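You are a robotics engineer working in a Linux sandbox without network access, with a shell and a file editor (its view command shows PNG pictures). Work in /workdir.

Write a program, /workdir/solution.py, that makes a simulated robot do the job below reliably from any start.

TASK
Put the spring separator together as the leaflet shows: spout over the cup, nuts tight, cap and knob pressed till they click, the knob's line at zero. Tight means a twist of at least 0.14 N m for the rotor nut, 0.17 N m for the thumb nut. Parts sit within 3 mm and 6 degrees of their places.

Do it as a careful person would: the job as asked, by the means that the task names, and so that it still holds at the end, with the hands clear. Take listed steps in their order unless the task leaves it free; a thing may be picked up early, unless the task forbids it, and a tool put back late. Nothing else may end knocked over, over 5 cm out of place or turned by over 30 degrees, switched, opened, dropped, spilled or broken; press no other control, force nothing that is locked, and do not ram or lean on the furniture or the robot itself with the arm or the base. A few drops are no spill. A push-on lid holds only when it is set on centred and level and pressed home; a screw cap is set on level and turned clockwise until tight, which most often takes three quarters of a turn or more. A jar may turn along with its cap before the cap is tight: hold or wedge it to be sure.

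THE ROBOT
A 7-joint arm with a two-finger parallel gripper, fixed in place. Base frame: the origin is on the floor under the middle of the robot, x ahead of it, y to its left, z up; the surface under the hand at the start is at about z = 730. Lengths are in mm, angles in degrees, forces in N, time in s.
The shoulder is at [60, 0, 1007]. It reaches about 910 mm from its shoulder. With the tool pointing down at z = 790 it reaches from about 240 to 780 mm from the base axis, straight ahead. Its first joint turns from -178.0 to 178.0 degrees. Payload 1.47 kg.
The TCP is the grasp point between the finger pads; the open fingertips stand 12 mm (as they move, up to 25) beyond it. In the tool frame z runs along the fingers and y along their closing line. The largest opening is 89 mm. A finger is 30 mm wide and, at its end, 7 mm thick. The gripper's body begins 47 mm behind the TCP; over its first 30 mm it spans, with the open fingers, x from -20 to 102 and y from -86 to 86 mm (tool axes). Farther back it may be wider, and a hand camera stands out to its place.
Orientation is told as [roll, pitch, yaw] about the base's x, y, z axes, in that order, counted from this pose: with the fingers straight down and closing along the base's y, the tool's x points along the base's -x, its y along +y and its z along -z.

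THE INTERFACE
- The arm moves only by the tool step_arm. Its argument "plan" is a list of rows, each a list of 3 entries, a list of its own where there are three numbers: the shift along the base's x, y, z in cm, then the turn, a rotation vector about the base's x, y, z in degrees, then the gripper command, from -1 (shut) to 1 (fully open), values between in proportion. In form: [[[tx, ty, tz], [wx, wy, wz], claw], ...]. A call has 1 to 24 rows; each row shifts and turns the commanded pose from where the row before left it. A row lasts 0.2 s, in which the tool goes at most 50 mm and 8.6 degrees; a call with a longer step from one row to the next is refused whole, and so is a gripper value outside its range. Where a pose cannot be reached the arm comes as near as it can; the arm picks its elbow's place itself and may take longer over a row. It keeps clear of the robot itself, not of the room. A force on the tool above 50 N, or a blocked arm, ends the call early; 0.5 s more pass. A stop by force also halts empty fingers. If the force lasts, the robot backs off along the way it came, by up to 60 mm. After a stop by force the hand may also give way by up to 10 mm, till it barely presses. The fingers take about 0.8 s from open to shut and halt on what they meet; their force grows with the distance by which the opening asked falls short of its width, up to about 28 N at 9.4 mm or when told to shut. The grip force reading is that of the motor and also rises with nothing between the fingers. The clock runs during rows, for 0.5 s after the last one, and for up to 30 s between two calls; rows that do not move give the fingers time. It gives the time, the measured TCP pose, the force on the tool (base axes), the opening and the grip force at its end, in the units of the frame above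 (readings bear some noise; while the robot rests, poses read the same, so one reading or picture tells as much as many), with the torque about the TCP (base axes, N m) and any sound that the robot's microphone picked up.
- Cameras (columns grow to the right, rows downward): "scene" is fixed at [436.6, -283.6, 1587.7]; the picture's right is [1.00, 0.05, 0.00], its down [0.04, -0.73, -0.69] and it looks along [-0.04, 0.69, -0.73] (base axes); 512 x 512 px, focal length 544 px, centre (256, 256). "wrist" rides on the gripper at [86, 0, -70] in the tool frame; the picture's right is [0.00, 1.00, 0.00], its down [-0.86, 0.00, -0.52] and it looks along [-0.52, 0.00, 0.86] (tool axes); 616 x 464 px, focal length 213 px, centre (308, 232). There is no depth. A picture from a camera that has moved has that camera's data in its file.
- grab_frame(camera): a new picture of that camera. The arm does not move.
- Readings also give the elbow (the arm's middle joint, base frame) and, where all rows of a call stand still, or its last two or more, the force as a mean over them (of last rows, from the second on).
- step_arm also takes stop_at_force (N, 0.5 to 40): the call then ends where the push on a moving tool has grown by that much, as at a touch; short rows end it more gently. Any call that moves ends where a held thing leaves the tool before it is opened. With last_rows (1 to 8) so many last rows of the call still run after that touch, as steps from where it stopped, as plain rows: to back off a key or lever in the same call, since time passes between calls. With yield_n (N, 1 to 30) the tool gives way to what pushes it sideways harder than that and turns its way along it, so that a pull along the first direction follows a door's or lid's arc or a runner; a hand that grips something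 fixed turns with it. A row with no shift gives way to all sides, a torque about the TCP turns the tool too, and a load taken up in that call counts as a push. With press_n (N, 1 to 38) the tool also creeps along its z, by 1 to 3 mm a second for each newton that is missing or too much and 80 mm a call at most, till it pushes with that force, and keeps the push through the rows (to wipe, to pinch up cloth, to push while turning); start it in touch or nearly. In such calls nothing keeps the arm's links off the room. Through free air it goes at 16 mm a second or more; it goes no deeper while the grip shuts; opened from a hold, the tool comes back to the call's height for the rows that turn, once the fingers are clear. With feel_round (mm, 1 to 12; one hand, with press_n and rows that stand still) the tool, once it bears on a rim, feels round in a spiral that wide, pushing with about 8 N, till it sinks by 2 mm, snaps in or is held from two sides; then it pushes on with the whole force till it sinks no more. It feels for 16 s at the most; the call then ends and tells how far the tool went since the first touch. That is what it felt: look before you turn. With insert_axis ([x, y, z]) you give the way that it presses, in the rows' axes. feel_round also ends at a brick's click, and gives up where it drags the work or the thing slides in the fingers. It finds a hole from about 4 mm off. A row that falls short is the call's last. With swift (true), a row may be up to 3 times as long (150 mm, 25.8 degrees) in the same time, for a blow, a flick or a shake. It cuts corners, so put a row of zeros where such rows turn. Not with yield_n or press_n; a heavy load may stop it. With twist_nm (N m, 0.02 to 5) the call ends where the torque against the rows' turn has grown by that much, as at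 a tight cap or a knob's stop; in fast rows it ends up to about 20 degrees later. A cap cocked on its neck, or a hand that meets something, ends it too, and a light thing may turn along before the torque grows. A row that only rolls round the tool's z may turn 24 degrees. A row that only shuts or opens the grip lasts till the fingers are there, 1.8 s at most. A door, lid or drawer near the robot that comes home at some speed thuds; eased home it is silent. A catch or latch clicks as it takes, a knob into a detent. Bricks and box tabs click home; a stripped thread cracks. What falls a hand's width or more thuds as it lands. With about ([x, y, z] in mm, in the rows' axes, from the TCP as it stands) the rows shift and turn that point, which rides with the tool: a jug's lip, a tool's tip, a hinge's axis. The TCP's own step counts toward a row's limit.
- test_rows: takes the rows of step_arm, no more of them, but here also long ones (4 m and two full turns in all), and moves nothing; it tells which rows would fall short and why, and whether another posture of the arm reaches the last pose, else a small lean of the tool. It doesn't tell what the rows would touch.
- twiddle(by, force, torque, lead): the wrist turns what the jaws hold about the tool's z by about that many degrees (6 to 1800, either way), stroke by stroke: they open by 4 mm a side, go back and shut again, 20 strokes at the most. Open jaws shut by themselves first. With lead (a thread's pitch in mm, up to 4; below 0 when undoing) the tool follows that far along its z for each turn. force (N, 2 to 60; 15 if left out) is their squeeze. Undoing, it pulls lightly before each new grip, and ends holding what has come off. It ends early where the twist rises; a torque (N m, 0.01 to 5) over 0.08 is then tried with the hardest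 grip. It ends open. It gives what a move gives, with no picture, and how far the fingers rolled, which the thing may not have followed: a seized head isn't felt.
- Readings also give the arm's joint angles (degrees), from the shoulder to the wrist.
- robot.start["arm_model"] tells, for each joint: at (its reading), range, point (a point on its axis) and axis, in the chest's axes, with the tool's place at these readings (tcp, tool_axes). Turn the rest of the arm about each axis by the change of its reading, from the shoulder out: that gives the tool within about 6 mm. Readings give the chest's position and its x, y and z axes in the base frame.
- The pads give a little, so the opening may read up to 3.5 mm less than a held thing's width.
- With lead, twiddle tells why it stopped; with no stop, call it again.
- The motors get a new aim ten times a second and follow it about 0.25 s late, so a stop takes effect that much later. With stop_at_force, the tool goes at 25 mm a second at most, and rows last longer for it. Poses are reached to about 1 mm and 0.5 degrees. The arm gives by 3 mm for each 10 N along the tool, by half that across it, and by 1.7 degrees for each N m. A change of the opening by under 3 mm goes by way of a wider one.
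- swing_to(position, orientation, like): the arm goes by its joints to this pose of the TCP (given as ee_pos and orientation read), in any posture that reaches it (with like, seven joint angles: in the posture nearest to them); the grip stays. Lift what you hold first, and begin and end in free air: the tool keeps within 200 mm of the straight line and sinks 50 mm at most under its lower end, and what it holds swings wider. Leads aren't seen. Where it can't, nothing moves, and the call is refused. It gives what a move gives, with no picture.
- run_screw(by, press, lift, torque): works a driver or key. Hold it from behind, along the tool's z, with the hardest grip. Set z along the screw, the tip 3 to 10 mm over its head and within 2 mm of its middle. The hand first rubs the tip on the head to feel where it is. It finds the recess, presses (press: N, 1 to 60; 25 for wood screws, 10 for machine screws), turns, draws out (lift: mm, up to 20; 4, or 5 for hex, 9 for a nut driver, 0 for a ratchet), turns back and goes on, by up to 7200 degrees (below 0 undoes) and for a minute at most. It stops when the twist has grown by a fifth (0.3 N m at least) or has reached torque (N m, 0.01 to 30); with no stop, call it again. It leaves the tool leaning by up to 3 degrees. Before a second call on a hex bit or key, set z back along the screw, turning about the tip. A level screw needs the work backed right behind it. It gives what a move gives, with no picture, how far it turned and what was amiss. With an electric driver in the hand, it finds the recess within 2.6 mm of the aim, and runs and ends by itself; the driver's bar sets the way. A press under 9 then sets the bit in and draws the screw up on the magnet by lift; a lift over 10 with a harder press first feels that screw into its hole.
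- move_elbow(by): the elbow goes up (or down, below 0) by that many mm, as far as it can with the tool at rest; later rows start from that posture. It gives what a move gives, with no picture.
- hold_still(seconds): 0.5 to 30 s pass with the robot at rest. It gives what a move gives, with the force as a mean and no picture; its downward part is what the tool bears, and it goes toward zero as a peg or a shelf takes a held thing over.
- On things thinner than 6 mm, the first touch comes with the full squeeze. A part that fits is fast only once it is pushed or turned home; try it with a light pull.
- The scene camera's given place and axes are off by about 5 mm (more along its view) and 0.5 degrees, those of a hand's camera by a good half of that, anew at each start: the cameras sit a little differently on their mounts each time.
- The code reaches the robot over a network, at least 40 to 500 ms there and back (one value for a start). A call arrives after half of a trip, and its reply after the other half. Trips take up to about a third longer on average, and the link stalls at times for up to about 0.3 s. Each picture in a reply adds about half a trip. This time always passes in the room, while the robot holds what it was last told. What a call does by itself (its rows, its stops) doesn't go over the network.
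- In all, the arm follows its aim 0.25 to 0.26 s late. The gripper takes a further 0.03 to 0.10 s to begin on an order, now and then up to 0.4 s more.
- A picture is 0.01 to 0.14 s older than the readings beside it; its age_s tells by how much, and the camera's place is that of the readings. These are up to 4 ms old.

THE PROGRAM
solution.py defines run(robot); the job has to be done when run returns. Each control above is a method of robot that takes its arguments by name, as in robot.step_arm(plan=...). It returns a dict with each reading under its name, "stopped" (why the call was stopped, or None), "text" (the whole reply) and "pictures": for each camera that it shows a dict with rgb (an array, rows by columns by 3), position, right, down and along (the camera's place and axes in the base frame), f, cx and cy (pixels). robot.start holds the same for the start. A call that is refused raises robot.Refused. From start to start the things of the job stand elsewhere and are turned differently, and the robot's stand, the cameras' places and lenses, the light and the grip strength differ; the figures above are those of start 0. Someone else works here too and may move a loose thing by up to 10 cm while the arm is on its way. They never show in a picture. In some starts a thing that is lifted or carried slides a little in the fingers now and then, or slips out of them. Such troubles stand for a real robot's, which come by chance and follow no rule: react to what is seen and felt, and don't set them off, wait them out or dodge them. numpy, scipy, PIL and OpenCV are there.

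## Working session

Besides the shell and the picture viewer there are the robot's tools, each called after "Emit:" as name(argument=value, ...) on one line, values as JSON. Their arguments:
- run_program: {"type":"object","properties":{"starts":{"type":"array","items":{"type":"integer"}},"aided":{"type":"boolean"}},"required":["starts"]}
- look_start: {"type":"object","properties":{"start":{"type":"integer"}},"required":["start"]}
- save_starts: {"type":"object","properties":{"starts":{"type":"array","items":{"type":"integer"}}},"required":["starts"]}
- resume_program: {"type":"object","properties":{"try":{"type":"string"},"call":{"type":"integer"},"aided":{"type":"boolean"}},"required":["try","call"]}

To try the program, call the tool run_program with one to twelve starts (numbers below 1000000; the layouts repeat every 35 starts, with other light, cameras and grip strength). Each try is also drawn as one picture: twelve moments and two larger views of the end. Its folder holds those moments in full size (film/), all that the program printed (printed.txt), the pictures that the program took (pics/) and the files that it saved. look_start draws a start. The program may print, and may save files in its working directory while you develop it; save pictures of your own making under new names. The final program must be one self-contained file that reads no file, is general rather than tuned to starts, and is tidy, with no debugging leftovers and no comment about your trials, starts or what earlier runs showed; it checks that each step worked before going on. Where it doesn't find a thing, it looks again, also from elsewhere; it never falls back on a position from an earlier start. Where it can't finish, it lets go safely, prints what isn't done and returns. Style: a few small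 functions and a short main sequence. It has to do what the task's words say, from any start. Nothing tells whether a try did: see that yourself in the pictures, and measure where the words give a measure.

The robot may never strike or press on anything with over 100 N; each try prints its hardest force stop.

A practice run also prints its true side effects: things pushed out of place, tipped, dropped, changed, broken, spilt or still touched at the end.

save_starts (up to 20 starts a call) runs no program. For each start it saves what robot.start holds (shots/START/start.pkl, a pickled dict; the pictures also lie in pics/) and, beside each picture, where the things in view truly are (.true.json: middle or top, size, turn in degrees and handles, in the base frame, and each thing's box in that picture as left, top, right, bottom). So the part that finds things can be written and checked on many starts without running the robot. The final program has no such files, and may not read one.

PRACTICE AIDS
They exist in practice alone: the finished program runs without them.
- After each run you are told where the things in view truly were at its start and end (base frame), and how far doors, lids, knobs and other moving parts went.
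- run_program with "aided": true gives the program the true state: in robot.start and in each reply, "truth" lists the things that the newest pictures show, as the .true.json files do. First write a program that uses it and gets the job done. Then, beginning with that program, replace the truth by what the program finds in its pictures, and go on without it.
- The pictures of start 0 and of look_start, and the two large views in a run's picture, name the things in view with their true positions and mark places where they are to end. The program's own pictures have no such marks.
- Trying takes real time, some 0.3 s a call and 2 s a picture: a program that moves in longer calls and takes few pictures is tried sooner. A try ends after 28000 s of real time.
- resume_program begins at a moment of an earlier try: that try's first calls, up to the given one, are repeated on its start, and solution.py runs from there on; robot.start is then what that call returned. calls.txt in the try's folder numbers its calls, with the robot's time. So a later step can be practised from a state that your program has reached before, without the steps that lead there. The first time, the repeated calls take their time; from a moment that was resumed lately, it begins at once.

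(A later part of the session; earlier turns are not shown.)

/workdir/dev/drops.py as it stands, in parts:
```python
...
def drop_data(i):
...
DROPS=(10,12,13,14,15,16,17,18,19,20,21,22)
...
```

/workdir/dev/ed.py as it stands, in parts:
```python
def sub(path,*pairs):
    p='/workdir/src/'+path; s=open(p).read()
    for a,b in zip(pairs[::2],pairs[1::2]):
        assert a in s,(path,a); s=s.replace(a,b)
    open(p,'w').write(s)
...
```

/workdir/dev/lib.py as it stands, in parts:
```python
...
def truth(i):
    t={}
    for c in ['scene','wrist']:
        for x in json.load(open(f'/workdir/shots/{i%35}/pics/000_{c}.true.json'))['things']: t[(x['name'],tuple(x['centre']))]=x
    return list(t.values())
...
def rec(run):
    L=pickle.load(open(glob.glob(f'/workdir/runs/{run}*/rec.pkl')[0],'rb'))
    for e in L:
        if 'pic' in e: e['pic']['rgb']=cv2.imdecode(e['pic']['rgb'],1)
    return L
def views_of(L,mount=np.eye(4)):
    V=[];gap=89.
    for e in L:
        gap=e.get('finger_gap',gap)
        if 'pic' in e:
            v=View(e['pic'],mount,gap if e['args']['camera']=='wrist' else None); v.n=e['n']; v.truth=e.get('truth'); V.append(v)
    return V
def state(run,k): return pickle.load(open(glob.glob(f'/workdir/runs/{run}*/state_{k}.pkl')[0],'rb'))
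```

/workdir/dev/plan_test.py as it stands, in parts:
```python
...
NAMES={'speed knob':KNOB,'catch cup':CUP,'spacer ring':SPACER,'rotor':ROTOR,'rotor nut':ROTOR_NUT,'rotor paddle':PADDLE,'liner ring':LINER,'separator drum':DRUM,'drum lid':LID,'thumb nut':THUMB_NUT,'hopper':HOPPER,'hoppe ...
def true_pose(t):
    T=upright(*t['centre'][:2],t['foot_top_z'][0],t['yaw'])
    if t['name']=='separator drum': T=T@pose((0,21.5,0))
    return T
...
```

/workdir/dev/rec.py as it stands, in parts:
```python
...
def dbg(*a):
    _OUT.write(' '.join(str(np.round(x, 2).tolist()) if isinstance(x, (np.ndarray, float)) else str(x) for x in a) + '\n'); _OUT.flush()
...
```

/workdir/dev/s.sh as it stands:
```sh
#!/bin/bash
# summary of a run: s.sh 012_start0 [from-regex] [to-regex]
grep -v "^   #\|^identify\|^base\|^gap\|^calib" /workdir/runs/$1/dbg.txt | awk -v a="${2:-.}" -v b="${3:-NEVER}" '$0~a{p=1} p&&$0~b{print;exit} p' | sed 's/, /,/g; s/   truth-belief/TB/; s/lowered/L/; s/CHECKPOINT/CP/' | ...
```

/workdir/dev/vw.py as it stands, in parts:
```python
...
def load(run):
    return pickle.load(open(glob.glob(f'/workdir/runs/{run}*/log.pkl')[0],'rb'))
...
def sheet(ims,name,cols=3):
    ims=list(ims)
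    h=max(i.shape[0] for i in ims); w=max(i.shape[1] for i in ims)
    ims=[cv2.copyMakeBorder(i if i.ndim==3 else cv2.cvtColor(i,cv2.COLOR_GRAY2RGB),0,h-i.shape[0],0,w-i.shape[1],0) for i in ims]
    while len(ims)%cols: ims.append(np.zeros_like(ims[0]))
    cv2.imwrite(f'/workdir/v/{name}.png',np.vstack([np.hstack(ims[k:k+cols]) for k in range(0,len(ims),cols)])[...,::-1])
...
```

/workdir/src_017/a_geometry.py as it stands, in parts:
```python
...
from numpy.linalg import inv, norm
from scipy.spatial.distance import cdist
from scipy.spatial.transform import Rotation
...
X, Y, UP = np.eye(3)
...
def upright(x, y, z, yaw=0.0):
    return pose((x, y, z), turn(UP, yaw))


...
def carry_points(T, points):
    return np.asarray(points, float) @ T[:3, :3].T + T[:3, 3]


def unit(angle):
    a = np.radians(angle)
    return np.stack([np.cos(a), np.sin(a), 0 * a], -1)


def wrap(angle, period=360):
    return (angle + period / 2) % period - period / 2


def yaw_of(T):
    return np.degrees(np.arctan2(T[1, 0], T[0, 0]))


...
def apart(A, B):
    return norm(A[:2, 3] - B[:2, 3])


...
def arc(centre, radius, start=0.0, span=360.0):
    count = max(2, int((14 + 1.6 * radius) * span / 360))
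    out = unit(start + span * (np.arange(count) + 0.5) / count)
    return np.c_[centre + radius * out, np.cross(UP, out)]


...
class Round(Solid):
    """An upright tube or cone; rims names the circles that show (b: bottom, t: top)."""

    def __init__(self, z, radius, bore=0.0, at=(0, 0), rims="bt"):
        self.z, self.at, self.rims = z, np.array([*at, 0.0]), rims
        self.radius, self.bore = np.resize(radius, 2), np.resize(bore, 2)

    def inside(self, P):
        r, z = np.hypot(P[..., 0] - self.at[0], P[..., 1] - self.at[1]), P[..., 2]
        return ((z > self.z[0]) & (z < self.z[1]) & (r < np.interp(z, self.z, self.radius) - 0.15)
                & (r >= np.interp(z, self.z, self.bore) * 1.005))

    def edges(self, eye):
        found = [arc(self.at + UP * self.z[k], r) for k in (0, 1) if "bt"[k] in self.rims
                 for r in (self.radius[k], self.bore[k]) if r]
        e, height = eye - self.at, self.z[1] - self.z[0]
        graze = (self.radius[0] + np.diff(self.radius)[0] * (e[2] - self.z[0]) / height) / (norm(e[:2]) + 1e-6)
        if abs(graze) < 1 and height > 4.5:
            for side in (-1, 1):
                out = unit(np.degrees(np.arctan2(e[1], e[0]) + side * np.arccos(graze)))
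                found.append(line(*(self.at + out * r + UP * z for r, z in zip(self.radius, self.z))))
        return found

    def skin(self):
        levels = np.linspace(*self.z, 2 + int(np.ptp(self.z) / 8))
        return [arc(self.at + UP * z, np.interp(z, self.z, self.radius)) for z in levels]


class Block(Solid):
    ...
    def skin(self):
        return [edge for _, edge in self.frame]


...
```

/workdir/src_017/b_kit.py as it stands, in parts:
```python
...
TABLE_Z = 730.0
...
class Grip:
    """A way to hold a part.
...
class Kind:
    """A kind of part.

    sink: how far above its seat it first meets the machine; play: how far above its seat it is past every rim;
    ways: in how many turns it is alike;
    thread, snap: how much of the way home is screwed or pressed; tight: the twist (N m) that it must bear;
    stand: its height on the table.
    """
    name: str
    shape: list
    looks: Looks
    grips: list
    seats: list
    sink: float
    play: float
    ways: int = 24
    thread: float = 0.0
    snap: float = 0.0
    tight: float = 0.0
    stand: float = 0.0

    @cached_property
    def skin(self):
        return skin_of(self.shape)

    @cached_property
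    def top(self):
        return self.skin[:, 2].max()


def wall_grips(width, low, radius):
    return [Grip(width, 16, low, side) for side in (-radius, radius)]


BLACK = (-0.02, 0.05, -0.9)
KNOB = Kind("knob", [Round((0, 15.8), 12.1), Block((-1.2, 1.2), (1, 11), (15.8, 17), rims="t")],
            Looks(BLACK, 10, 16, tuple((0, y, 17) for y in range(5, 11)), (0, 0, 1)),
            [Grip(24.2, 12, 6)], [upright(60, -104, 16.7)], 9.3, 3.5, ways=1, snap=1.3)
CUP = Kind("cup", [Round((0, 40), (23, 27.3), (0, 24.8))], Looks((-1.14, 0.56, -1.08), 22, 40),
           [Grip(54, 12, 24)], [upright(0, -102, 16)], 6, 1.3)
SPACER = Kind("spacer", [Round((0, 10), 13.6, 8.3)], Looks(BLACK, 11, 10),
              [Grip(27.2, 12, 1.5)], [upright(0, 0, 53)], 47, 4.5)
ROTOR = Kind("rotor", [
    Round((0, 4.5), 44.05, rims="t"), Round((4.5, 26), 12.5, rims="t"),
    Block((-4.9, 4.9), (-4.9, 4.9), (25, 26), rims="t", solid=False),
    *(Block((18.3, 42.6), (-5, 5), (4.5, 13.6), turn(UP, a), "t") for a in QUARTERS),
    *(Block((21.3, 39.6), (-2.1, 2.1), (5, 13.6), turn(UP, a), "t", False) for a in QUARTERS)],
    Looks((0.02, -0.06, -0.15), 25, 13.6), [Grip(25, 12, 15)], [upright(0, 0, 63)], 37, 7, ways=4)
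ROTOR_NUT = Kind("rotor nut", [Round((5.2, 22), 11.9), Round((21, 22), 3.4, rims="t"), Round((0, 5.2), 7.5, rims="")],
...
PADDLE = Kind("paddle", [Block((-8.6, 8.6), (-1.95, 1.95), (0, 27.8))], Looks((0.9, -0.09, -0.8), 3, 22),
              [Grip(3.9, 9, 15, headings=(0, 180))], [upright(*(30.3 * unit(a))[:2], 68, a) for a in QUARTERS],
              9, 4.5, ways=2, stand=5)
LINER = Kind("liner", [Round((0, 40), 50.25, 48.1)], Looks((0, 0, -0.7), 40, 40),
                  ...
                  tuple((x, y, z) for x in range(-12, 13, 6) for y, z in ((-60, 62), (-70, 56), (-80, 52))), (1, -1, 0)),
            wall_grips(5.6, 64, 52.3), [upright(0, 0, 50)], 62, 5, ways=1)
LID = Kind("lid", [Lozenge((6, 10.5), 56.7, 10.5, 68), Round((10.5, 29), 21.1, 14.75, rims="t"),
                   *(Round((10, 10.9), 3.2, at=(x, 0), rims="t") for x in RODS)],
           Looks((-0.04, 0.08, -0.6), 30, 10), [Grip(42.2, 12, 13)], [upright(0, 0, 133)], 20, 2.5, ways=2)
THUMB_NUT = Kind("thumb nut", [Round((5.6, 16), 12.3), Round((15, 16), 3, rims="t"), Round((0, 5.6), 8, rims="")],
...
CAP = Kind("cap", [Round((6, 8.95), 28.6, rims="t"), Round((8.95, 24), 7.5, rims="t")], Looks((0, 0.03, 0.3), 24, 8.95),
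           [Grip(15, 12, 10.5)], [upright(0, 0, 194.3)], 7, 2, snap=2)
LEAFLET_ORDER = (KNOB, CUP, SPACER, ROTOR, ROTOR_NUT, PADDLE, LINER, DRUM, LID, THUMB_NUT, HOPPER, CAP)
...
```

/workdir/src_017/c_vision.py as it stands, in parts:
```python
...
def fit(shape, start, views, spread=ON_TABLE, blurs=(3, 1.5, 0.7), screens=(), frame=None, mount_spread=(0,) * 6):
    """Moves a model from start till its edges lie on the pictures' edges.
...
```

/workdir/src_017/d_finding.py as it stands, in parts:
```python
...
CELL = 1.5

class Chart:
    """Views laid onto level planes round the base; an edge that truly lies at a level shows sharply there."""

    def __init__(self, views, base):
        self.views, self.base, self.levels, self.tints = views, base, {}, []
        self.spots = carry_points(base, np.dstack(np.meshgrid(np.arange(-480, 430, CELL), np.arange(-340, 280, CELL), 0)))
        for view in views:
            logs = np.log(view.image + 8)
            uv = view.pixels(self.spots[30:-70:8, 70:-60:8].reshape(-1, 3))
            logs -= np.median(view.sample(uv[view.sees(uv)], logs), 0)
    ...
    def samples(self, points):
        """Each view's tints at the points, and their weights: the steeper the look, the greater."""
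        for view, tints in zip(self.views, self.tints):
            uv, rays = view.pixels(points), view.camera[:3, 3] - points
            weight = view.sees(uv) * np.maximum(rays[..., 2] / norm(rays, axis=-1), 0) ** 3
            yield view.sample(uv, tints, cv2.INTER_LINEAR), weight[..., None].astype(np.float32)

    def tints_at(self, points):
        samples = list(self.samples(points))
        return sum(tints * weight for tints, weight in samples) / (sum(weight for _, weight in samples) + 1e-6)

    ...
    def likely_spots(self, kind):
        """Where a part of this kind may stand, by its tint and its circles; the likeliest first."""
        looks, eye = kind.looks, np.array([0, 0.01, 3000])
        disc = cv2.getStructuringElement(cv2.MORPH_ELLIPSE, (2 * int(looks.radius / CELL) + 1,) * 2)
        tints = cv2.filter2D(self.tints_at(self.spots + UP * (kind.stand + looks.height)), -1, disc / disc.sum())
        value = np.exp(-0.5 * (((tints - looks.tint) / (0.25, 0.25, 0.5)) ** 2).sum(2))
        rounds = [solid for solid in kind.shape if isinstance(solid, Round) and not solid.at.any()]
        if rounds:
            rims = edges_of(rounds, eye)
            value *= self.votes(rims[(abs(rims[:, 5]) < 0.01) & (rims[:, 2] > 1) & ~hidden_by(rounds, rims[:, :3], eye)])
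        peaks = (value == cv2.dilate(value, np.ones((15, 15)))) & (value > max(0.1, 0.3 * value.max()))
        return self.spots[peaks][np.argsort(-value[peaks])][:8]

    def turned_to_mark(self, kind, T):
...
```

```bash
cd /workdir; echo == 28; dev/s.sh 017_start28 "PLAN knob" "PLAN cup" | cut -c1-700; grep -n "PLAN knob" -A45 runs/017_start28/dbg.txt | head -50 | grep "#" | tail -12 | cut -c1-200; echo == 23; dev/s.sh 017_start23 "PLAN cap" | cut -c1-600; grep -B7 "TROUBLE" runs/017_start23/dbg.txt | cut -c1-200; grep -c "left the tool" runs/017*/dbg.txt
```

```text
== 28

PLAN knob 0.0 0.0 60.0 128.71 -44.37 | see knob [0.39,0.06] 0.87 0.71 0.72 84 | see knob [-0.22,-0.34] 0.79 0.65 0.72 84 | slide [-0.02,0.03] 0.66 57 | TB [-0.19,-0.37,-0.48] yaw -1.3 tilt 0 0.1 | slide [0.0,0.01] 0.66 57 | TB [0.16,-0.86,0.02] yaw -0.9 tilt 0 0.1 | L -1.04 [0.09,-0.16] |    TRUTH-seat [-0.29,0.42,-0.7] yaw -3.0 tilt 0 0.0 | 
SEATED knob [-0.44,0.58,-0.15] -2.7 0.2 0.62 0.72 84 | 
TROUBLE it has come off again | 
PLAN knob 0.0 0.0 105.0 0.63 0.63 | see knob [-0.21,0.79] -1.27 0.65 0.72 84 | see knob [-0.22,-0.14] -1.83 0.67 0.72 84 | L -0.67 [0.26,0.07] |    TRUTH-seat [0.42,-0.28,0.3] yaw -0.0 tilt 0 0.0 | 
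SEATED knob [-0.19,0.08,0.25] 0.71 0.08 0.66 0.72 84 | CP 1 call 81 t 211.1 | 
PLAN cup 0.0 0.0 45.0 -5.54 -6.07 | 
80-   #46 1  t126.2 p[300.3, 406.6, 779.2] y-164 F[0.13, -0.09, -0.57] M[0.03, -0.03, -0.01] g36.4/0.0 j3=-113 heard: pop
81-   #47 9 {'stop_at_force': 5} t128.9 p[301.3, 406.7, 815.8] y-164 F[-0.36, -0.18, -0.03] M[0.03, 0.01, -0.01] g36.4/0.1 j3=-107 
82-   #48 picture
86-   #49 1  t130.8 p[301.3, 406.7, 815.8] y-164 F[0.11, -0.05, 0.16] M[-0.03, -0.04, 0.0] g44.5/0.2 j3=-107 
87-   #50 9 {'stop_at_force': 5} t133.6 p[301.3, 406.7, 849.2] y-164 F[-0.15, -0.22, 0.18] M[-0.01, 0.0, -0.01] g44.5/0.0 j3=-102 
88-   #51 move_elbow {'by': 100} t135.0 p[301.2, 406.7, 849.1] y-165 F[-0.6, -0.5, 0.8] M[0.01, 0.03, -0.02] g44.5/0.2 j3=-112 out of reach, approached as far as the arm can: row 1
89-   #52 16  t139.2 p[302.8, 466.9, 979.5] y-118 F[0.34, -0.13, 0.03] M[-0.01, -0.05, 0.0] g44.5/0.0 j3=-86 
90-   #53 picture
93-   #54 move_elbow {'by': 100} t141.4 p[302.9, 466.6, 979.3] y-118 F[-0.8, 0.2, 0.4] M[0.0, 0.01, -0.02] g44.5/0.0 j3=-87 out of reach, approached as far as the arm can: row 1
94-   #55 15  t145.3 p[158.4, 310.7, 936.5] y-108 F[-0.35, -0.56, -0.02] M[-0.01, 0.03, 0.0] g44.5/0.1 j3=-38 
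128-   #67 1  t185.1 p[332.7, 173.8, 936.0] y-147 F[0.16, 0.24, 0.13] M[-0.02, 0.02, 0.0] g36.2/0.0 j3=-23 
129-   #68 move_elbow {'by': 100} t186.5 p[332.6, 173.8, 935.8] y-147 F[0.3, 0.7, 0.6] M[-0.01, 0.0, 0.0] g36.2/0.0 j3=-15 out of reach, approached as far as the arm can: row 1
== 23

PLAN cap 0.0 0.0 30.0 6.53 -6.62 | see cap [0.1,-0.29] 0.0 0.52 0.48 99 | see cap [0.29,-0.03] 0.0 0.46 0.48 83 | 
TROUBLE the hand touched something on its way to it | 
PLAN cap 0.0 0.0 30.0 6.53 -6.62 | see cap [0.68,-0.11] 0.0 0.52 0.49 99 | see cap [0.26,-0.11] 0.0 0.45 0.49 82 | slide [1.16,0.0] 0.39 54 | refit [0.69,0.11,-0.7] [-0.09,-2.7,0.0] 0.55 52 | TB [-0.48,-0.55,-0.81] yaw  tilt 0 2.6 | slide [0.03,-0.01] 0.54 52 | TB [-1.17,0.57,-1.91] yaw  tilt 3 0.1 | L 4.71 [-0.67,-0.26] | L -0.09 [1.03,-0.05] |    TRUTH-seat [0.48,0.14,0.7] yaw  tilt 0 0.0 | 
SEATED cap [0.28,0.15,0.84] -0.0 1.28 0.45 0.49 88 | CP 20 call 617 t 1244.5 | real 1305.48 cpu 39.0 | 
   #570 picture
see cap [0.1, -0.29] 0.0 0.52 0.48 99
   #571 24 {'stop_at_force': 5} t1151.1 p[568.0, 220.5, 851.5] y-150 F[0.8, -0.3, -0.3] M[0.01, 0.02, 0.0] g26.3/0.1 j3=-18 
   #572 15 {'stop_at_force': 5} t1154.8 p[568.6, 220.3, 786.8] y-150 F[-0.08, -0.4, -0.19] M[0.05, 0.0, -0.05] g26.3/0.1 j3=-16 
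   #573 picture
see cap [0.29, -0.03] 0.0 0.46 0.48 83
   #574 7 {'stop_at_force': 5} t1157.3 p[567.8, 220.4, 764.9] y-150 F[-0.03, 0.2, 0.62] M[0.0, 0.01, -0.05] g26.3/0.1 j3=-15 stopped in row 7: FORCE
TROUBLE the hand touched something on its way to it
runs/017_start10/dbg.txt:4
runs/017_start23/dbg.txt:0
runs/017_start24/dbg.txt:4
runs/017_start25/dbg.txt:0
runs/017_start26/dbg.txt:0
runs/017_start27/dbg.txt:0
runs/017_start28/dbg.txt:0
runs/017_start29/dbg.txt:0
runs/017_start30/dbg.txt:0
runs/017_start31/dbg.txt:0
runs/017_start32/dbg.txt:0
runs/017_start33/dbg.txt:0
```

```bash
cd /workdir; cat dev/plan_test.py | head -30; cat > dev/pad.py <<'E'
from plan_test import *
import os
runs=[os.path.basename(p) for p in sorted(glob.glob('/workdir/runs/01[457]_*'))]
for run in runs:
    try: s=state(run+'/',0) if 0 else pickle.load(open(f'/workdir/runs/{run}/state_0.pkl','rb'))
    except Exception as e: print(run,e); continue
    i=int(run.split('start')[1])
    T=[true_pose(t) for t in truth(i) if t['name']=='rotor paddle']
    out=[]
    for k,P,sc in s['loose']:
        if LEAFLET_ORDER[k] is PADDLE:
            t=min(T,key=lambda t:apart(t,P)); d=inv(t)@P
            out.append(f"({d[0,3]:5.1f},{d[1,3]:4.1f},{wrap(yaw_of(d),180):4.0f} s{sc:.2f})")
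    print(run,*out)
E
dev/py pad.py
```

```text
from lib import *
import time
from types import SimpleNamespace as NS
NAMES={'speed knob':KNOB,'catch cup':CUP,'spacer ring':SPACER,'rotor':ROTOR,'rotor nut':ROTOR_NUT,'rotor paddle':PADDLE,'liner ring':LINER,'separator drum':DRUM,'drum lid':LID,'thumb nut':THUMB_NUT,'hopper':HOPPER,'hopper cap':CAP}
def true_pose(t):
    T=upright(*t['centre'][:2],t['foot_top_z'][0],t['yaw'])
    if t['name']=='separator drum': T=T@pose((0,21.5,0))
    return T
if __name__=='__main__':
  B=pickle.load(open('bases.pkl','rb'))
  for i in map(int,sys.argv[1:]):
    s=pickle.load(open(f'/workdir/shots/{i}/start.pkl','rb')); arm=Arm(NS(start=s))
    bench=Bench(B[i]); bench.loose=[Part(NAMES[t['name']],true_pose(t),1) for t in truth(i) if t['name'] in NAMES]
    bench.leaflet=carry_points(B[i]@upright(0,150,0),LEAFLET); bench.stands=[p.pose[:2,3] for p in bench.loose]
    out=[]; t0=time.time(); n=len(bench.loose)
    for kind in LEAFLET_ORDER:
        for part,seat in zip([p for p in bench.loose if p.kind is kind],kind.seats):
            obs=bench.obstacles(part)
            m=plan_move(arm,part,[B[i]@seat],obs,kind.ways)
            if m is None: out.append(f'{kind.name}:NONE')
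            else:
                g=m.grip; c=(clearance(part.pose@m.hold,g.width+g.spare,obs),clearance(m.goal@m.hold,g.width+g.spare,obs))
                sl=min(arm.slack(raised(m.goal@m.hold,kind.sink)),arm.slack(raised(part.pose@m.hold,15)))
                if tilt_of(m.hold)>9 or min(c)<4 or sl<4: out.append(f"{kind.name[:7]}:{tilt_of(m.hold):.0f}"+(f"/c{c[0]:.0f},{c[1]:.0f}" if min(c)<4 else '')+(f"/s{sl:.0f}" if sl<4 else ''))
            part.pose=B[i]@seat; bench.loose.remove(part); bench.built.append(part)
    print(i,n,' '.join(out),round(time.time()-t0),flush=True)
014_start0 ( -0.1,-0.2,   0 s0.52) (  0.4, 0.4,  -1 s0.51) (  0.5,-0.3,   1 s0.50) ( -0.2,-0.3,  -3 s0.50)
014_start1 ( -0.1, 0.5,   1 s0.47) (  0.2,-0.3,   2 s0.46) (  0.8,-0.2,   1 s0.43) ( -0.1,-0.5,   1 s0.43)
014_start11 (  0.9, 0.8,   0 s0.54) (  0.1,-0.1,  -0 s0.53) (  0.5, 0.3,   1 s0.51) (  0.6, 0.6,   1 s0.50)
014_start2 (  1.4,-0.1,   1 s0.35) (  1.3, 0.3,   1 s0.35) (  1.1, 0.1,   1 s0.33) (  1.4,-0.5,   2 s0.33)
014_start3 ( -0.1, 0.8,   1 s0.48) ( -0.3, 0.7,  -0 s0.45) ( -0.2, 1.3,  -0 s0.43) (  0.6, 1.2,   3 s0.37)
014_start34 (  0.4,-0.6,  -1 s0.58) ( -0.4,-0.1,  -1 s0.58) ( -0.9,-0.5,  -1 s0.56) ( -0.2,-0.2,  -1 s0.53)
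014_start4 (  0.4, 0.8,  -0 s0.43) (  0.4, 1.3,   1 s0.43) (  1.1, 1.3,  -1 s0.43) (  0.2, 1.2,   2 s0.41)
014_start5 (  0.4,-1.0,   1 s0.57) (  0.3,-0.1,   2 s0.54) (  0.1,-0.2,   3 s0.51) ( -0.1, 0.1,   0 s0.46)
014_start6 (  0.3, 1.3,  -2 s0.42) (  0.8, 0.7,   2 s0.36) (  0.6, 1.0,   5 s0.35) (  0.6, 0.8,   3 s0.35)
014_start7 ( -0.5, 0.1,   0 s0.51) ( -0.3, 0.4,   1 s0.44) (  0.2, 0.4,   1 s0.43) ( -0.8, 0.5,   1 s0.41)
014_start8 (  0.0,-0.4,   1 s0.57) ( -0.2, 0.2,   1 s0.56) (  0.1, 0.2,   2 s0.50) (  0.8, 0.6,   0 s0.48)
014_start9 ( -0.5, 0.5,   3 s0.55) ( -0.2, 0.3,   1 s0.50) ( -0.1, 0.2,   0 s0.50) ( -0.4, 0.5,   1 s0.49)
015_start10 (  1.1, 0.1,   1 s0.45) (  1.2, 0.5,   1 s0.44) (  1.5, 0.6,   1 s0.44) (  1.3, 0.0,   1 s0.41)
015_start12 (  0.4,-0.1,  -1 s0.55) (  0.6,-0.5,  -0 s0.53) (  0.5,-0.6,   0 s0.49) (  0.1,-0.5,   1 s0.47)
015_start13 (  0.0,-0.2,  -0 s0.52) (  0.1,-0.1,   1 s0.50) ( -0.5,-0.5,   3 s0.50) ( -0.1,-0.5,   0 s0.46)
015_start14 (  0.1, 0.9,   1 s0.56) (  0.3, 0.9,   1 s0.52) (  0.4, 0.2,   2 s0.50) (  0.4, 1.0,   2 s0.49)
015_start15 (  0.8, 0.7,   1 s0.44) (  0.9, 0.8,   1 s0.36) (  0.5, 0.3,   0 s0.36) (  0.4, 0.3,   1 s0.36)
015_start16 (  0.0, 0.5,   1 s0.63) (  0.5, 0.9,   1 s0.63) (  0.3, 0.3,  -0 s0.59) (  0.5, 0.6,   0 s0.56)
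015_start17 ( -0.8,-0.8,   1 s0.66) ( -0.6, 0.0,   1 s0.61) ( -0.8,-0.9,  -2 s0.59) ( -0.2,-0.8,  -1 s0.59)
015_start18 (  0.0, 0.8,   1 s0.53) ( -0.0, 1.0,   1 s0.50) (  0.2, 0.9,   1 s0.49) (  0.5, 1.2,   1 s0.46)
015_start19 (  0.1, 0.9,  -1 s0.49) (  0.6, 0.5,   1 s0.47) (  1.0, 1.0,   1 s0.43) (  0.1, 0.8,   1 s0.43)
015_start20 (  0.2,-0.2,  -0 s0.53) (  0.1, 0.4,  -1 s0.51) (  0.5, 0.3,  -0 s0.51) (  0.5,-0.1,  -0 s0.47)
015_start21 (  0.8, 0.5,  -1 s0.52) (  0.4, 0.8,  -1 s0.51) (  0.9, 0.2,   0 s0.47) (  0.8, 1.2,   0 s0.43)
015_start22 (  0.5, 0.6,   1 s0.58) (  0.2,-0.5,  -1 s0.55) (  0.2,-0.3,  -1 s0.54) (  0.0, 0.4,  -0 s0.48)
017_start10 (  1.3, 0.1,   1 s0.47) (  1.2, 0.5,   1 s0.43) (  1.4, 0.6,   0 s0.42) (  1.0,-0.1,   1 s0.42)
017_start23 ( -0.1, 0.3,   2 s0.48) (  0.8, 0.2,   0 s0.47) (  0.2, 0.4,   0 s0.43) ( -0.5, 0.6,   0 s0.39)
017_start24 (  1.3, 0.1,  -0 s0.52) (  0.3,-0.1,  -2 s0.52) (  1.2, 0.2,   1 s0.47) (  0.8, 0.2,   0 s0.45)
017_start25 ( -0.5,-0.0,   1 s0.59) ( -1.0,-0.0,   1 s0.57) ( -0.1,-0.3,   1 s0.53) ( -0.6,-0.3,  -0 s0.52)
017_start26 ( -0.0, 0.1,  -0 s0.46) ( -0.4,-0.1,  -0 s0.45) (  0.5, 0.3,   2 s0.43) (  0.0, 1.1,   2 s0.41)
017_start27 ( -0.3, 0.4,   0 s0.62) ( -0.3, 0.3,  -1 s0.57) ( -0.2, 0.5,   1 s0.55) ( -0.6, 0.9,  -1 s0.52)
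017_start28 (  0.0,-0.1,   1 s0.53) ( -0.3,-0.0,   0 s0.52) (  0.1, 0.7,   1 s0.51) ( -0.1, 0.7,   0 s0.48)
017_start29 (  0.0, 0.4,   3 s0.36) (  0.2,-0.2,   0 s0.35) (  0.1, 0.2,   2 s0.34) (  0.1,-0.5,  -0 s0.33)
017_start30 (  0.3, 0.9,   1 s0.46) (  0.1, 0.6,   1 s0.45) ( -0.3, 0.9,   1 s0.45) (  0.1, 0.4,   1 s0.39)
017_start31 (  0.2, 0.7,  -0 s0.52) ( -0.1,-0.5,   2 s0.49) (  0.3, 0.0,   3 s0.49) ( -0.4, 0.0,   2 s0.48)
017_start32 (  0.2,-0.0,   1 s0.52) ( -0.3,-0.1,  -1 s0.48) ( -0.0,-0.8,  -1 s0.46) ( -0.0,-0.4,  -0 s0.46)
017_start33 (  0.5,-0.1,  -0 s0.59) (  0.4, 0.6,  -0 s0.56) ( -0.1,-0.1,  -1 s0.56) (  0.1,-0.0,  -1 s0.55)
```

```bash
cd /workdir; cat > dev/t2.py <<'E'
from plan_test import *
import re
L=rec('017_start24'); s=state('017_start24',8); V=views_of(L,s['mount'])
for v in V:
    if 620<v.n<770:
        print(v.n,[(t['centre'],t['tilt'],t['yaw']) for t in v.truth if t['name']=='rotor paddle' and t['centre'][2]<800])
sel=[v for v in V if v.n>727][:2]+[v for v in V if 620<v.n][:1]
sheet([v.image.astype(np.uint8) for v in sel],'a',3)
E
dev/py t2.py | awk '{k=$0; sub(/^[0-9]+ /,"",k); if (k!=p) print; p=k}'; grep -B3 "left the tool" runs/017_start24/dbg.txt | grep "#" | cut -c1-170
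```

```text
624 [([285.0, 214.0, 749.0], 0, 38.0), ([304.0, 189.0, 749.0], 0, 38.0)]
630 [([284.0, 215.0, 749.0], 0, 37.0), ([304.0, 189.0, 749.0], 0, 38.0)]
636 [([303.0, 230.0, 742.0], 105, -142.0), ([304.0, 189.0, 749.0], 0, 38.0)]
657 [([303.0, 230.0, 742.0], 105, -142.0), ([305.0, 189.0, 749.0], 0, 37.0)]
663 [([303.0, 230.0, 742.0], 105, -142.0), ([304.0, 189.0, 749.0], 0, 40.0)]
689 [([303.0, 230.0, 742.0], 105, -142.0)]
740 [([305.0, 231.0, 742.0], 103, -142.0)]
   #630 picture
   #631 5 {'stop_at_force': 10} t1125.2 p[285.6, 215.1, 786.1] y-143 F[0.05, -0.06, -0.16] M[0.01, 0.0, 0.01] g4.1/23.0 j3=14 
   #632 24  t1127.1 p[307.9, 263.8, 799.5] y-125 F[-0.3, 0.5, -0.5] M[-0.06, 0.01, 0.01] g0.0/19.8 j3=15 stopped in row 7: the held thing left the tool; the commanded pos
   #657 picture
   #658 5 {'stop_at_force': 10} t1179.0 p[305.5, 189.0, 785.8] y-143 F[0.11, -0.14, 0.01] M[-0.01, 0.02, 0.02] g4.3/23.4 j3=-2 
   #659 24  t1180.9 p[320.5, 221.2, 820.1] y-132 F[-0.1, 0.9, -0.5] M[0.0, 0.0, -0.01] g0.1/20.5 j3=-2 stopped in row 7: the held thing left the tool; the commanded pose 
```

```bash
cd /workdir
cat > dev/t3.py <<'E'
import glob,re,collections,numpy as np
D=collections.defaultdict(list)
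for f in sorted(glob.glob('/workdir/runs/01[47]_*/dbg.txt')):
    cur=None
    for l in open(f):
        m=re.match(r'PLAN (rotor|knob|lid|cup|hopper|cap|spacer) ([-\d.]+) \S+ ([-\d.]+)',l)
        if m: cur=[m[1],float(m[2]),round(float(m[3]))%30,None]
        elif l.startswith('PLAN'): cur=None
        elif cur and l.startswith('gap'): cur[3]=float(l.split()[1])
        elif cur and 'truth-belief' in l:
            y=re.search(r'yaw ([-\d.]+)',l); D[cur[0],cur[2]].append((cur[3],float(y[1]) if y else None)); cur=None
for k in sorted(D): print(k,len(D[k]),'gap',np.round(np.mean([a for a,b in D[k]]),2),np.round(np.std([a for a,b in D[k]]),2),[b for a,b in D[k] if b is not None])
E
dev/py t3.py; grep -h "TRUTH-seat" -A1 runs/01[47]_*/dbg.txt | grep -B1 "SEATED knob" | grep TRUTH | awk '{print $6}' | tr '\n' ' '
```

```text
('cap', 0) 12 gap 15.9 0.21 []
('cap', 15) 6 gap 15.92 0.17 []
('cup', 0) 16 gap 53.52 0.73 []
('cup', 15) 15 gap 53.28 0.67 []
('hopper', 0) 8 gap 56.54 0.38 []
('hopper', 15) 10 gap 56.34 0.45 []
('knob', 0) 14 gap 24.41 0.2 [-0.2, -0.2, -0.2, 0.9, 0.0, -0.0, -0.8, 0.2, 0.1, -1.3, -2.0, -0.9, 0.2, -0.0]
('knob', 15) 10 gap 24.4 0.13 [1.1, 0.1, 2.0, -1.0, -0.1, -0.7, -0.8, -0.5, -1.1, -0.0]
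('lid', 0) 12 gap 40.41 0.14 [-0.2, 0.5, -0.2, -0.2, -0.1, 0.0, 0.3, -0.2, -0.1, 0.0, -0.3, 0.2]
('lid', 15) 12 gap 42.0 0.14 [-0.4, 0.0, -0.3, -0.0, 0.1, 0.3, -0.2, 0.2, 0.8, -0.7, -0.2, -0.3]
('rotor', 0) 6 gap 24.8 0.08 [-0.0, 0.3, 0.2, 0.0, 0.1, 0.2]
('rotor', 15) 18 gap 24.77 0.18 [0.4, -0.0, -0.3, -0.2, -0.0, 0.0, 0.3, 0.4, -0.6, -0.3, 0.5, -0.0, -0.1, -0.0, -6.1, -0.1, -0.0, 0.1]
('spacer', 0) 7 gap 27.63 0.42 []
('spacer', 15) 16 gap 27.7 0.35 []
1.0 -0.0 -0.0 1.9 -0.0 -1.0 -1.0 0.2 0.0 -0.1 0.0 -0.1 -0.0 -0.0 -0.1 -0.1 -1.0 -3.0 -0.0 -1.0 -1.1 -0.0 0.0 -0.1 
```

```bash
cd /workdir; cat > dev/t2.py <<'E'
from plan_test import *
L=rec('017_start29'); s=state('017_start29',3); V=views_of(L,s['mount'])
n0=s['n']
for v in [v for v in V if v.n>n0][:5]:
    t=[t for t in v.truth if t['name']=='rotor'][0]; T=true_pose(t)
    print(v.n,t['centre'],t['yaw'],round(yaw_of(v.tool),1),round(wrap(t['yaw']-yaw_of(v.tool),90),1),[ (lambda f:(round(wrap(yaw_of(f.pose)-t['yaw'],90),1),round(f.score,2)))(fit(ROTOR.shape,T@upright(0,0,0,a),[v],(0.5,0.5,0,0,0,3))) for a in (0,-3,3,-6,6)])
E
dev/py t2.py
```

```text
190 [172.0, 593.0, 743.0] -39.0 95.5 -44.5 [(np.float64(-0.2), np.float64(0.55)), (np.float64(-0.2), np.float64(0.55)), (np.float64(-0.2), np.float64(0.55)), (np.float64(-0.2), np.float64(0.55)), (np.float64(-0.2), np.float64(0.55))]
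193 [172.0, 593.0, 743.0] -39.0 95.9 -44.9 [(np.float64(-0.3), np.float64(0.5)), (np.float64(-0.3), np.float64(0.5)), (np.float64(-0.3), np.float64(0.5)), (np.float64(-0.3), np.float64(0.5)), (np.float64(-0.3), np.float64(0.5))]
196 [171.0, 593.0, 743.0] -39.0 95.9 -44.9 [(np.float64(-0.0), np.float64(0.45)), (np.float64(-0.0), np.float64(0.46)), (np.float64(0.0), np.float64(0.45)), (np.float64(-5.5), np.float64(0.34)), (np.float64(0.0), np.float64(0.46))]
199 [366.0, 558.0, 916.0] -51.0 90.0 39.0 [(np.float64(-0.1), np.float64(0.42)), (np.float64(-2.4), np.float64(0.32)), (np.float64(-0.1), np.float64(0.42)), (np.float64(-2.5), np.float64(0.32)), (np.float64(2.3), np.float64(0.32))]
201 [367.0, 558.0, 851.0] -51.0 90.0 39.0 [(np.float64(-0.2), np.float64(0.44)), (np.float64(-0.2), np.float64(0.45)), (np.float64(-0.2), np.float64(0.44)), (np.float64(-6.2), np.float64(0.3)), (np.float64(-0.1), np.float64(0.44))]
```

View /workdir/runs/017_start24/film.png

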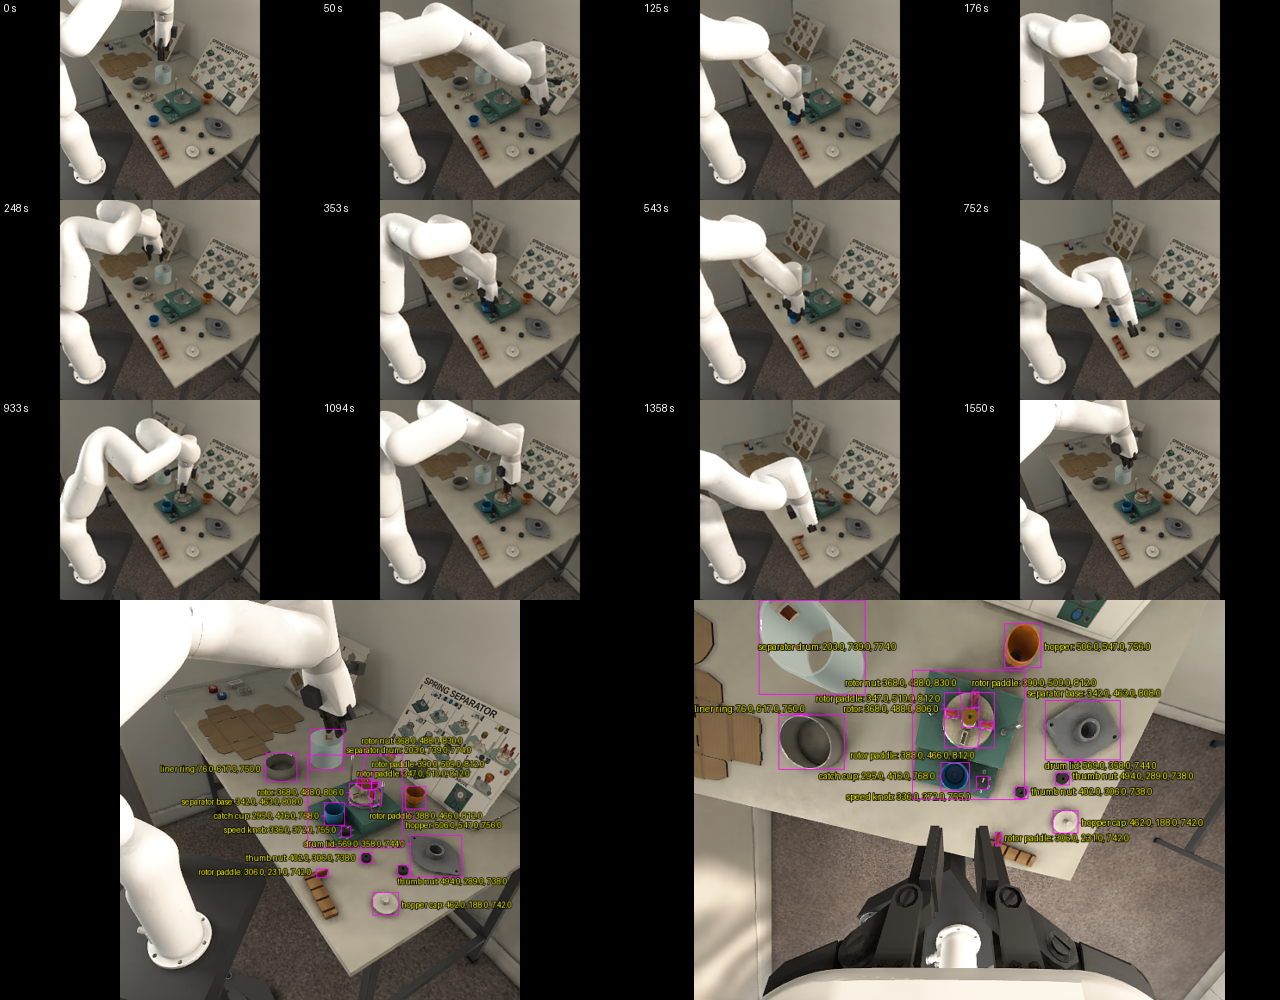

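```bash
cd /workdir; cat > dev/t2.py <<'E'
from plan_test import *
B=pickle.load(open('bases.pkl','rb'))
import collections
D=collections.defaultdict(list)
for i in range(35):
    for t in truth(i):
        if t['name'] not in NAMES: D[t['name']].append(np.r_[carry_points(inv(B[i]),t['centre']),t.get('size',[0,0,0])])
for k,v in D.items(): v=np.array(v); print(k,len(v),v.min(0).round(),v.max(0).round())
E
dev/py t2.py
```

```text
(no output)
```

```bash
cd /workdir; cat > dev/t2.py <<'E'
from ed import *
sub('a_geometry.py',
'''    """An upright tube or cone; rims names the circles that show (b: bottom, t: top)."""''',
'''    """An upright tube or cone; rims names the circles that show from above (b: bottom, t: top)."""''',
'''        found = [arc(self.at + UP * self.z[k], r) for k in (0, 1) if "bt"[k] in self.rims
''','''        found = [arc(self.at + UP * self.z[k], r) for k in (0, 1) if "bt"[k] in self.rims or eye[2] < 0
''')
sub('b_kit.py',
'''    ways: in how many turns it is alike;
    thread, snap: how much of the way home is screwed or pressed; tight: the twist (N m) that it must bear;
    stand: its height on the table.
''','''    ways: in how many turns it is alike; even: whether it is alike upside down too;
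    thread, snap: how much of the way home is screwed or pressed; tight: the twist (N m) that it must bear;
    wriggle: how far it is turned to and fro when it sticks; stand: its height on the table.
''',
'''    ways: int = 24
''','''    ways: int = 24
    even: bool = False
''',
'''    stand: float = 0.0
''','''    wriggle: float = 0.0
    stand: float = 0.0
''',
'''        return self.skin[:, 2].max()


def wall_grips(width, low, radius):
    return [Grip(width, 16, low, side) for side in (-radius, radius)]
''','''        return self.skin[:, 2].max()

    @cached_property
    def radius(self):
        return norm(self.skin[:, :2], axis=1).max()

    @property
    def middle(self):
        return UP * self.top / 2

    @property
    def topples(self):
        return self.radius < 30


def wall_grips(width, low, radius, headings=range(0, 360, 15)):
    """Pinches on either side of a tube; the headings are those for its one side, and mirrored for the other."""
    return [Grip(width, 16, low, radius, tuple(headings)), Grip(width, 16, low, -radius, tuple(180 - h for h in headings))]
''',
'[upright(0, -102, 16)], 6, 1.3)','[upright(0, -102, 16)], 6, 1.1, wriggle=11)',
'[upright(0, 0, 53)], 47, 4.5)','[upright(0, 0, 53)], 47, 4.5, even=True)',
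'37, 7, ways=4)','37, 7, ways=4, wriggle=2)',
'ways=2, stand=5)','ways=2, even=True, stand=5)',
'wall_grips(5.6, 64, 52.3)','wall_grips(5.6, 64, 52.3, range(45, 301, 15))',
'Grip(42.2, 12, 13)','Grip(41.4, 13, 13)',
'Grip(15, 12, 10.5)','Grip(15.5, 12, 12)')

sub('d_finding.py',
'''class Chart:
''','''def tint_match(kind, tints):
    return np.exp(-0.5 * (((np.asarray(tints) - kind.looks.tint) / (0.25, 0.25, 0.5)) ** 2).sum(-1))


def peaks_of(value, least):
    return (value == cv2.dilate(value, np.ones((15, 15)))) & (value > max(least, 0.3 * value.max()))


class Chart:
''',
'''        tints = cv2.filter2D(self.tints_at(self.spots + UP * (kind.stand + looks.height)), -1, disc / disc.sum())
        value = np.exp(-0.5 * (((tints - looks.tint) / (0.25, 0.25, 0.5)) ** 2).sum(2))
''','''        tints = self.tints_at(self.spots + UP * (kind.stand + looks.height))
        value = tint_match(kind, cv2.filter2D(tints, -1, disc / disc.sum()))
''',
'''        peaks = (value == cv2.dilate(value, np.ones((15, 15)))) & (value > max(0.1, 0.3 * value.max()))
        return self.spots[peaks][np.argsort(-value[peaks])][:8]
''','''        peaks = peaks_of(value, 0.1)
        return self.spots[peaks][np.argsort(-value[peaks])][:8]

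    def patches(self, kind):
        """Patches of the part's tint and size, on the table or on the machine, as rows of place and strength."""
        x, y, _ = np.moveaxis(carry_points(inv(self.base), self.spots), 2, 0)
        found, size = [], max(8, kind.radius) / CELL
        for z in (4, 14, 26, 58, 80, 150):
            value = tint_match(kind, self.tints_at(self.spots + UP * z))
            value = cv2.GaussianBlur(value, (0, 0), 0.4 * size) - cv2.GaussianBlur(value, (0, 0), 1.5 * size)
            peaks = peaks_of(value * (z < 30 or (abs(x) < 95) & (abs(y) < 75)), 0.08)
            found.append(np.c_[self.spots[peaks] + UP * z, value[peaks]])
        return np.vstack(found)

    def likeness(self, kind, T):
        """How well the tint at this pose agrees with the part's own."""
        points = UP * kind.looks.height + 0.7 * kind.looks.radius * unit(np.arange(0, 360, 30))
        return tint_match(kind, self.tints_at(carry_points(T, points)).mean(0))

    def middle_near(self, kind, place):
        """The middle of the space near this place that has the part's tint in every view."""
        grid = place + np.mgrid[-30:31:2, -30:31:2, -24:25:2].transpose(1, 2, 3, 0)
        value = np.min([tint_match(kind, tints) for tints, _ in self.samples(grid)], 0) * (grid[..., 2] > TABLE_Z)
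        value = gaussian_filter(value, max(8, kind.radius) / 4, mode="constant")
        return grid.reshape(-1, 3)[value.argmax()]
''')
sub('a_geometry.py','from scipy.spatial.distance','from scipy.ndimage import gaussian_filter\nfrom scipy.spatial.distance')
E
dev/py t2.py; cat > dev/t3.py <<'E'
from drops import *
for i in DROPS:
    s,rnd,close,T=drop_data(i); ch=Chart(rnd,s['base'])
    for t in T:
        k=NAMES[t['name']]; c=np.array(t['centre'])
        if t['tilt']>10 and c[2]>700:
            t0=time.time(); P=ch.patches(k)
            others=np.array([u['centre'] for u in T if u is not t and tint_match(k,NAMES[u['name']].looks.tint)>.3] or [[0,0,0]])
            P=P[cdist(P[:,:2],others[:,:2]).min(1)>18]; P=P[np.argsort(-P[:,3])]
            Q=[]
            for p in P:
                if all(norm(p[:2]-q[:2])>25 for q in Q): Q.append(p)
            print(i,t['name'],t['tilt'],[(int(norm(q[:2]-c[:2])),int(q[2]-c[2]),round(q[3],2).item()) for q in Q[:5]],round(time.time()-t0,1))
E
dev/py t3.py
```

```text
10 spacer ring 180 [(2, -1, 0.58), (316, 145, 0.45), (540, 21, 0.41), (382, -1, 0.38), (560, 21, 0.36)] 1.4
10 catch cup 86 [(9, -22, 0.1)] 1.5
12 rotor paddle 90 [(3, 12, 0.66)] 1.1
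12 hopper 70 [(8, -18, 0.31), (539, 4, 0.15)] 1.4
12 thumb nut 90 [(1, 2, 0.54), (64, 138, 0.43), (116, 138, 0.42), (365, 2, 0.39), (334, -8, 0.37)] 1.2
13 rotor nut 180 [(4, 10, 0.57), (169, 10, 0.2)] 1.0
13 thumb nut 180 [(5, 6, 0.43), (322, 6, 0.41), (53, 142, 0.4), (246, 18, 0.39), (278, 18, 0.39)] 1.0
14 rotor paddle 90 [(3, 2, 0.65)] 1.1
14 rotor paddle 58 [(2, -1, 0.26)] 1.3
14 thumb nut 90 [(3, 14, 0.48), (177, 138, 0.44), (226, 14, 0.41), (460, 14, 0.39), (162, 2, 0.38)] 1.2
15 catch cup 86 [(5, -22, 0.09)] 1.5
15 thumb nut 90 [(4, 2, 0.55), (137, 138, 0.46), (335, 14, 0.37), (317, 14, 0.36), (254, 14, 0.34)] 1.2
16 spacer ring 180 [(5, 21, 0.51), (178, 9, 0.41), (206, -1, 0.4), (175, 9, 0.38), (145, 21, 0.37)] 1.3
16 thumb nut 180 [(12, 18, 0.45), (306, 6, 0.41), (405, -4, 0.41), (411, 6, 0.39), (418, 18, 0.38)] 1.3
17 hopper 70 [(18, -18, 0.32), (515, 4, 0.1)] 1.5
17 rotor nut 90 [(2, 14, 0.49), (511, 14, 0.31), (392, 14, 0.2), (486, -8, 0.15)] 1.2
18 hopper 70 [(14, -18, 0.33)] 1.9
18 thumb nut 90 [(13, 14, 0.43), (206, 14, 0.43), (431, 2, 0.37), (446, 14, 0.35), (300, 2, 0.32)] 1.4
19 rotor paddle 90 [(2, 12, 0.58), (257, 148, 0.15)] 1.3
19 rotor paddle 90 [(3, 12, 0.57), (260, 148, 0.15)] 1.2
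21 hopper 161 [(7, -8, 0.22), (624, -8, 0.12)] 1.4
22 rotor paddle 79 [(4, 21, 0.61)] 1.0
22 rotor paddle 90 [(5, 2, 0.55)] 0.9
22 catch cup 86 [(10, 0, 0.1)] 1.2
22 hopper 70 [(23, -8, 0.21), (578, 4, 0.11)] 1.3
22 thumb nut 180 [(4, -4, 0.49), (236, 142, 0.43), (148, 18, 0.42), (555, 6, 0.41), (413, -4, 0.38)] 1.2
```

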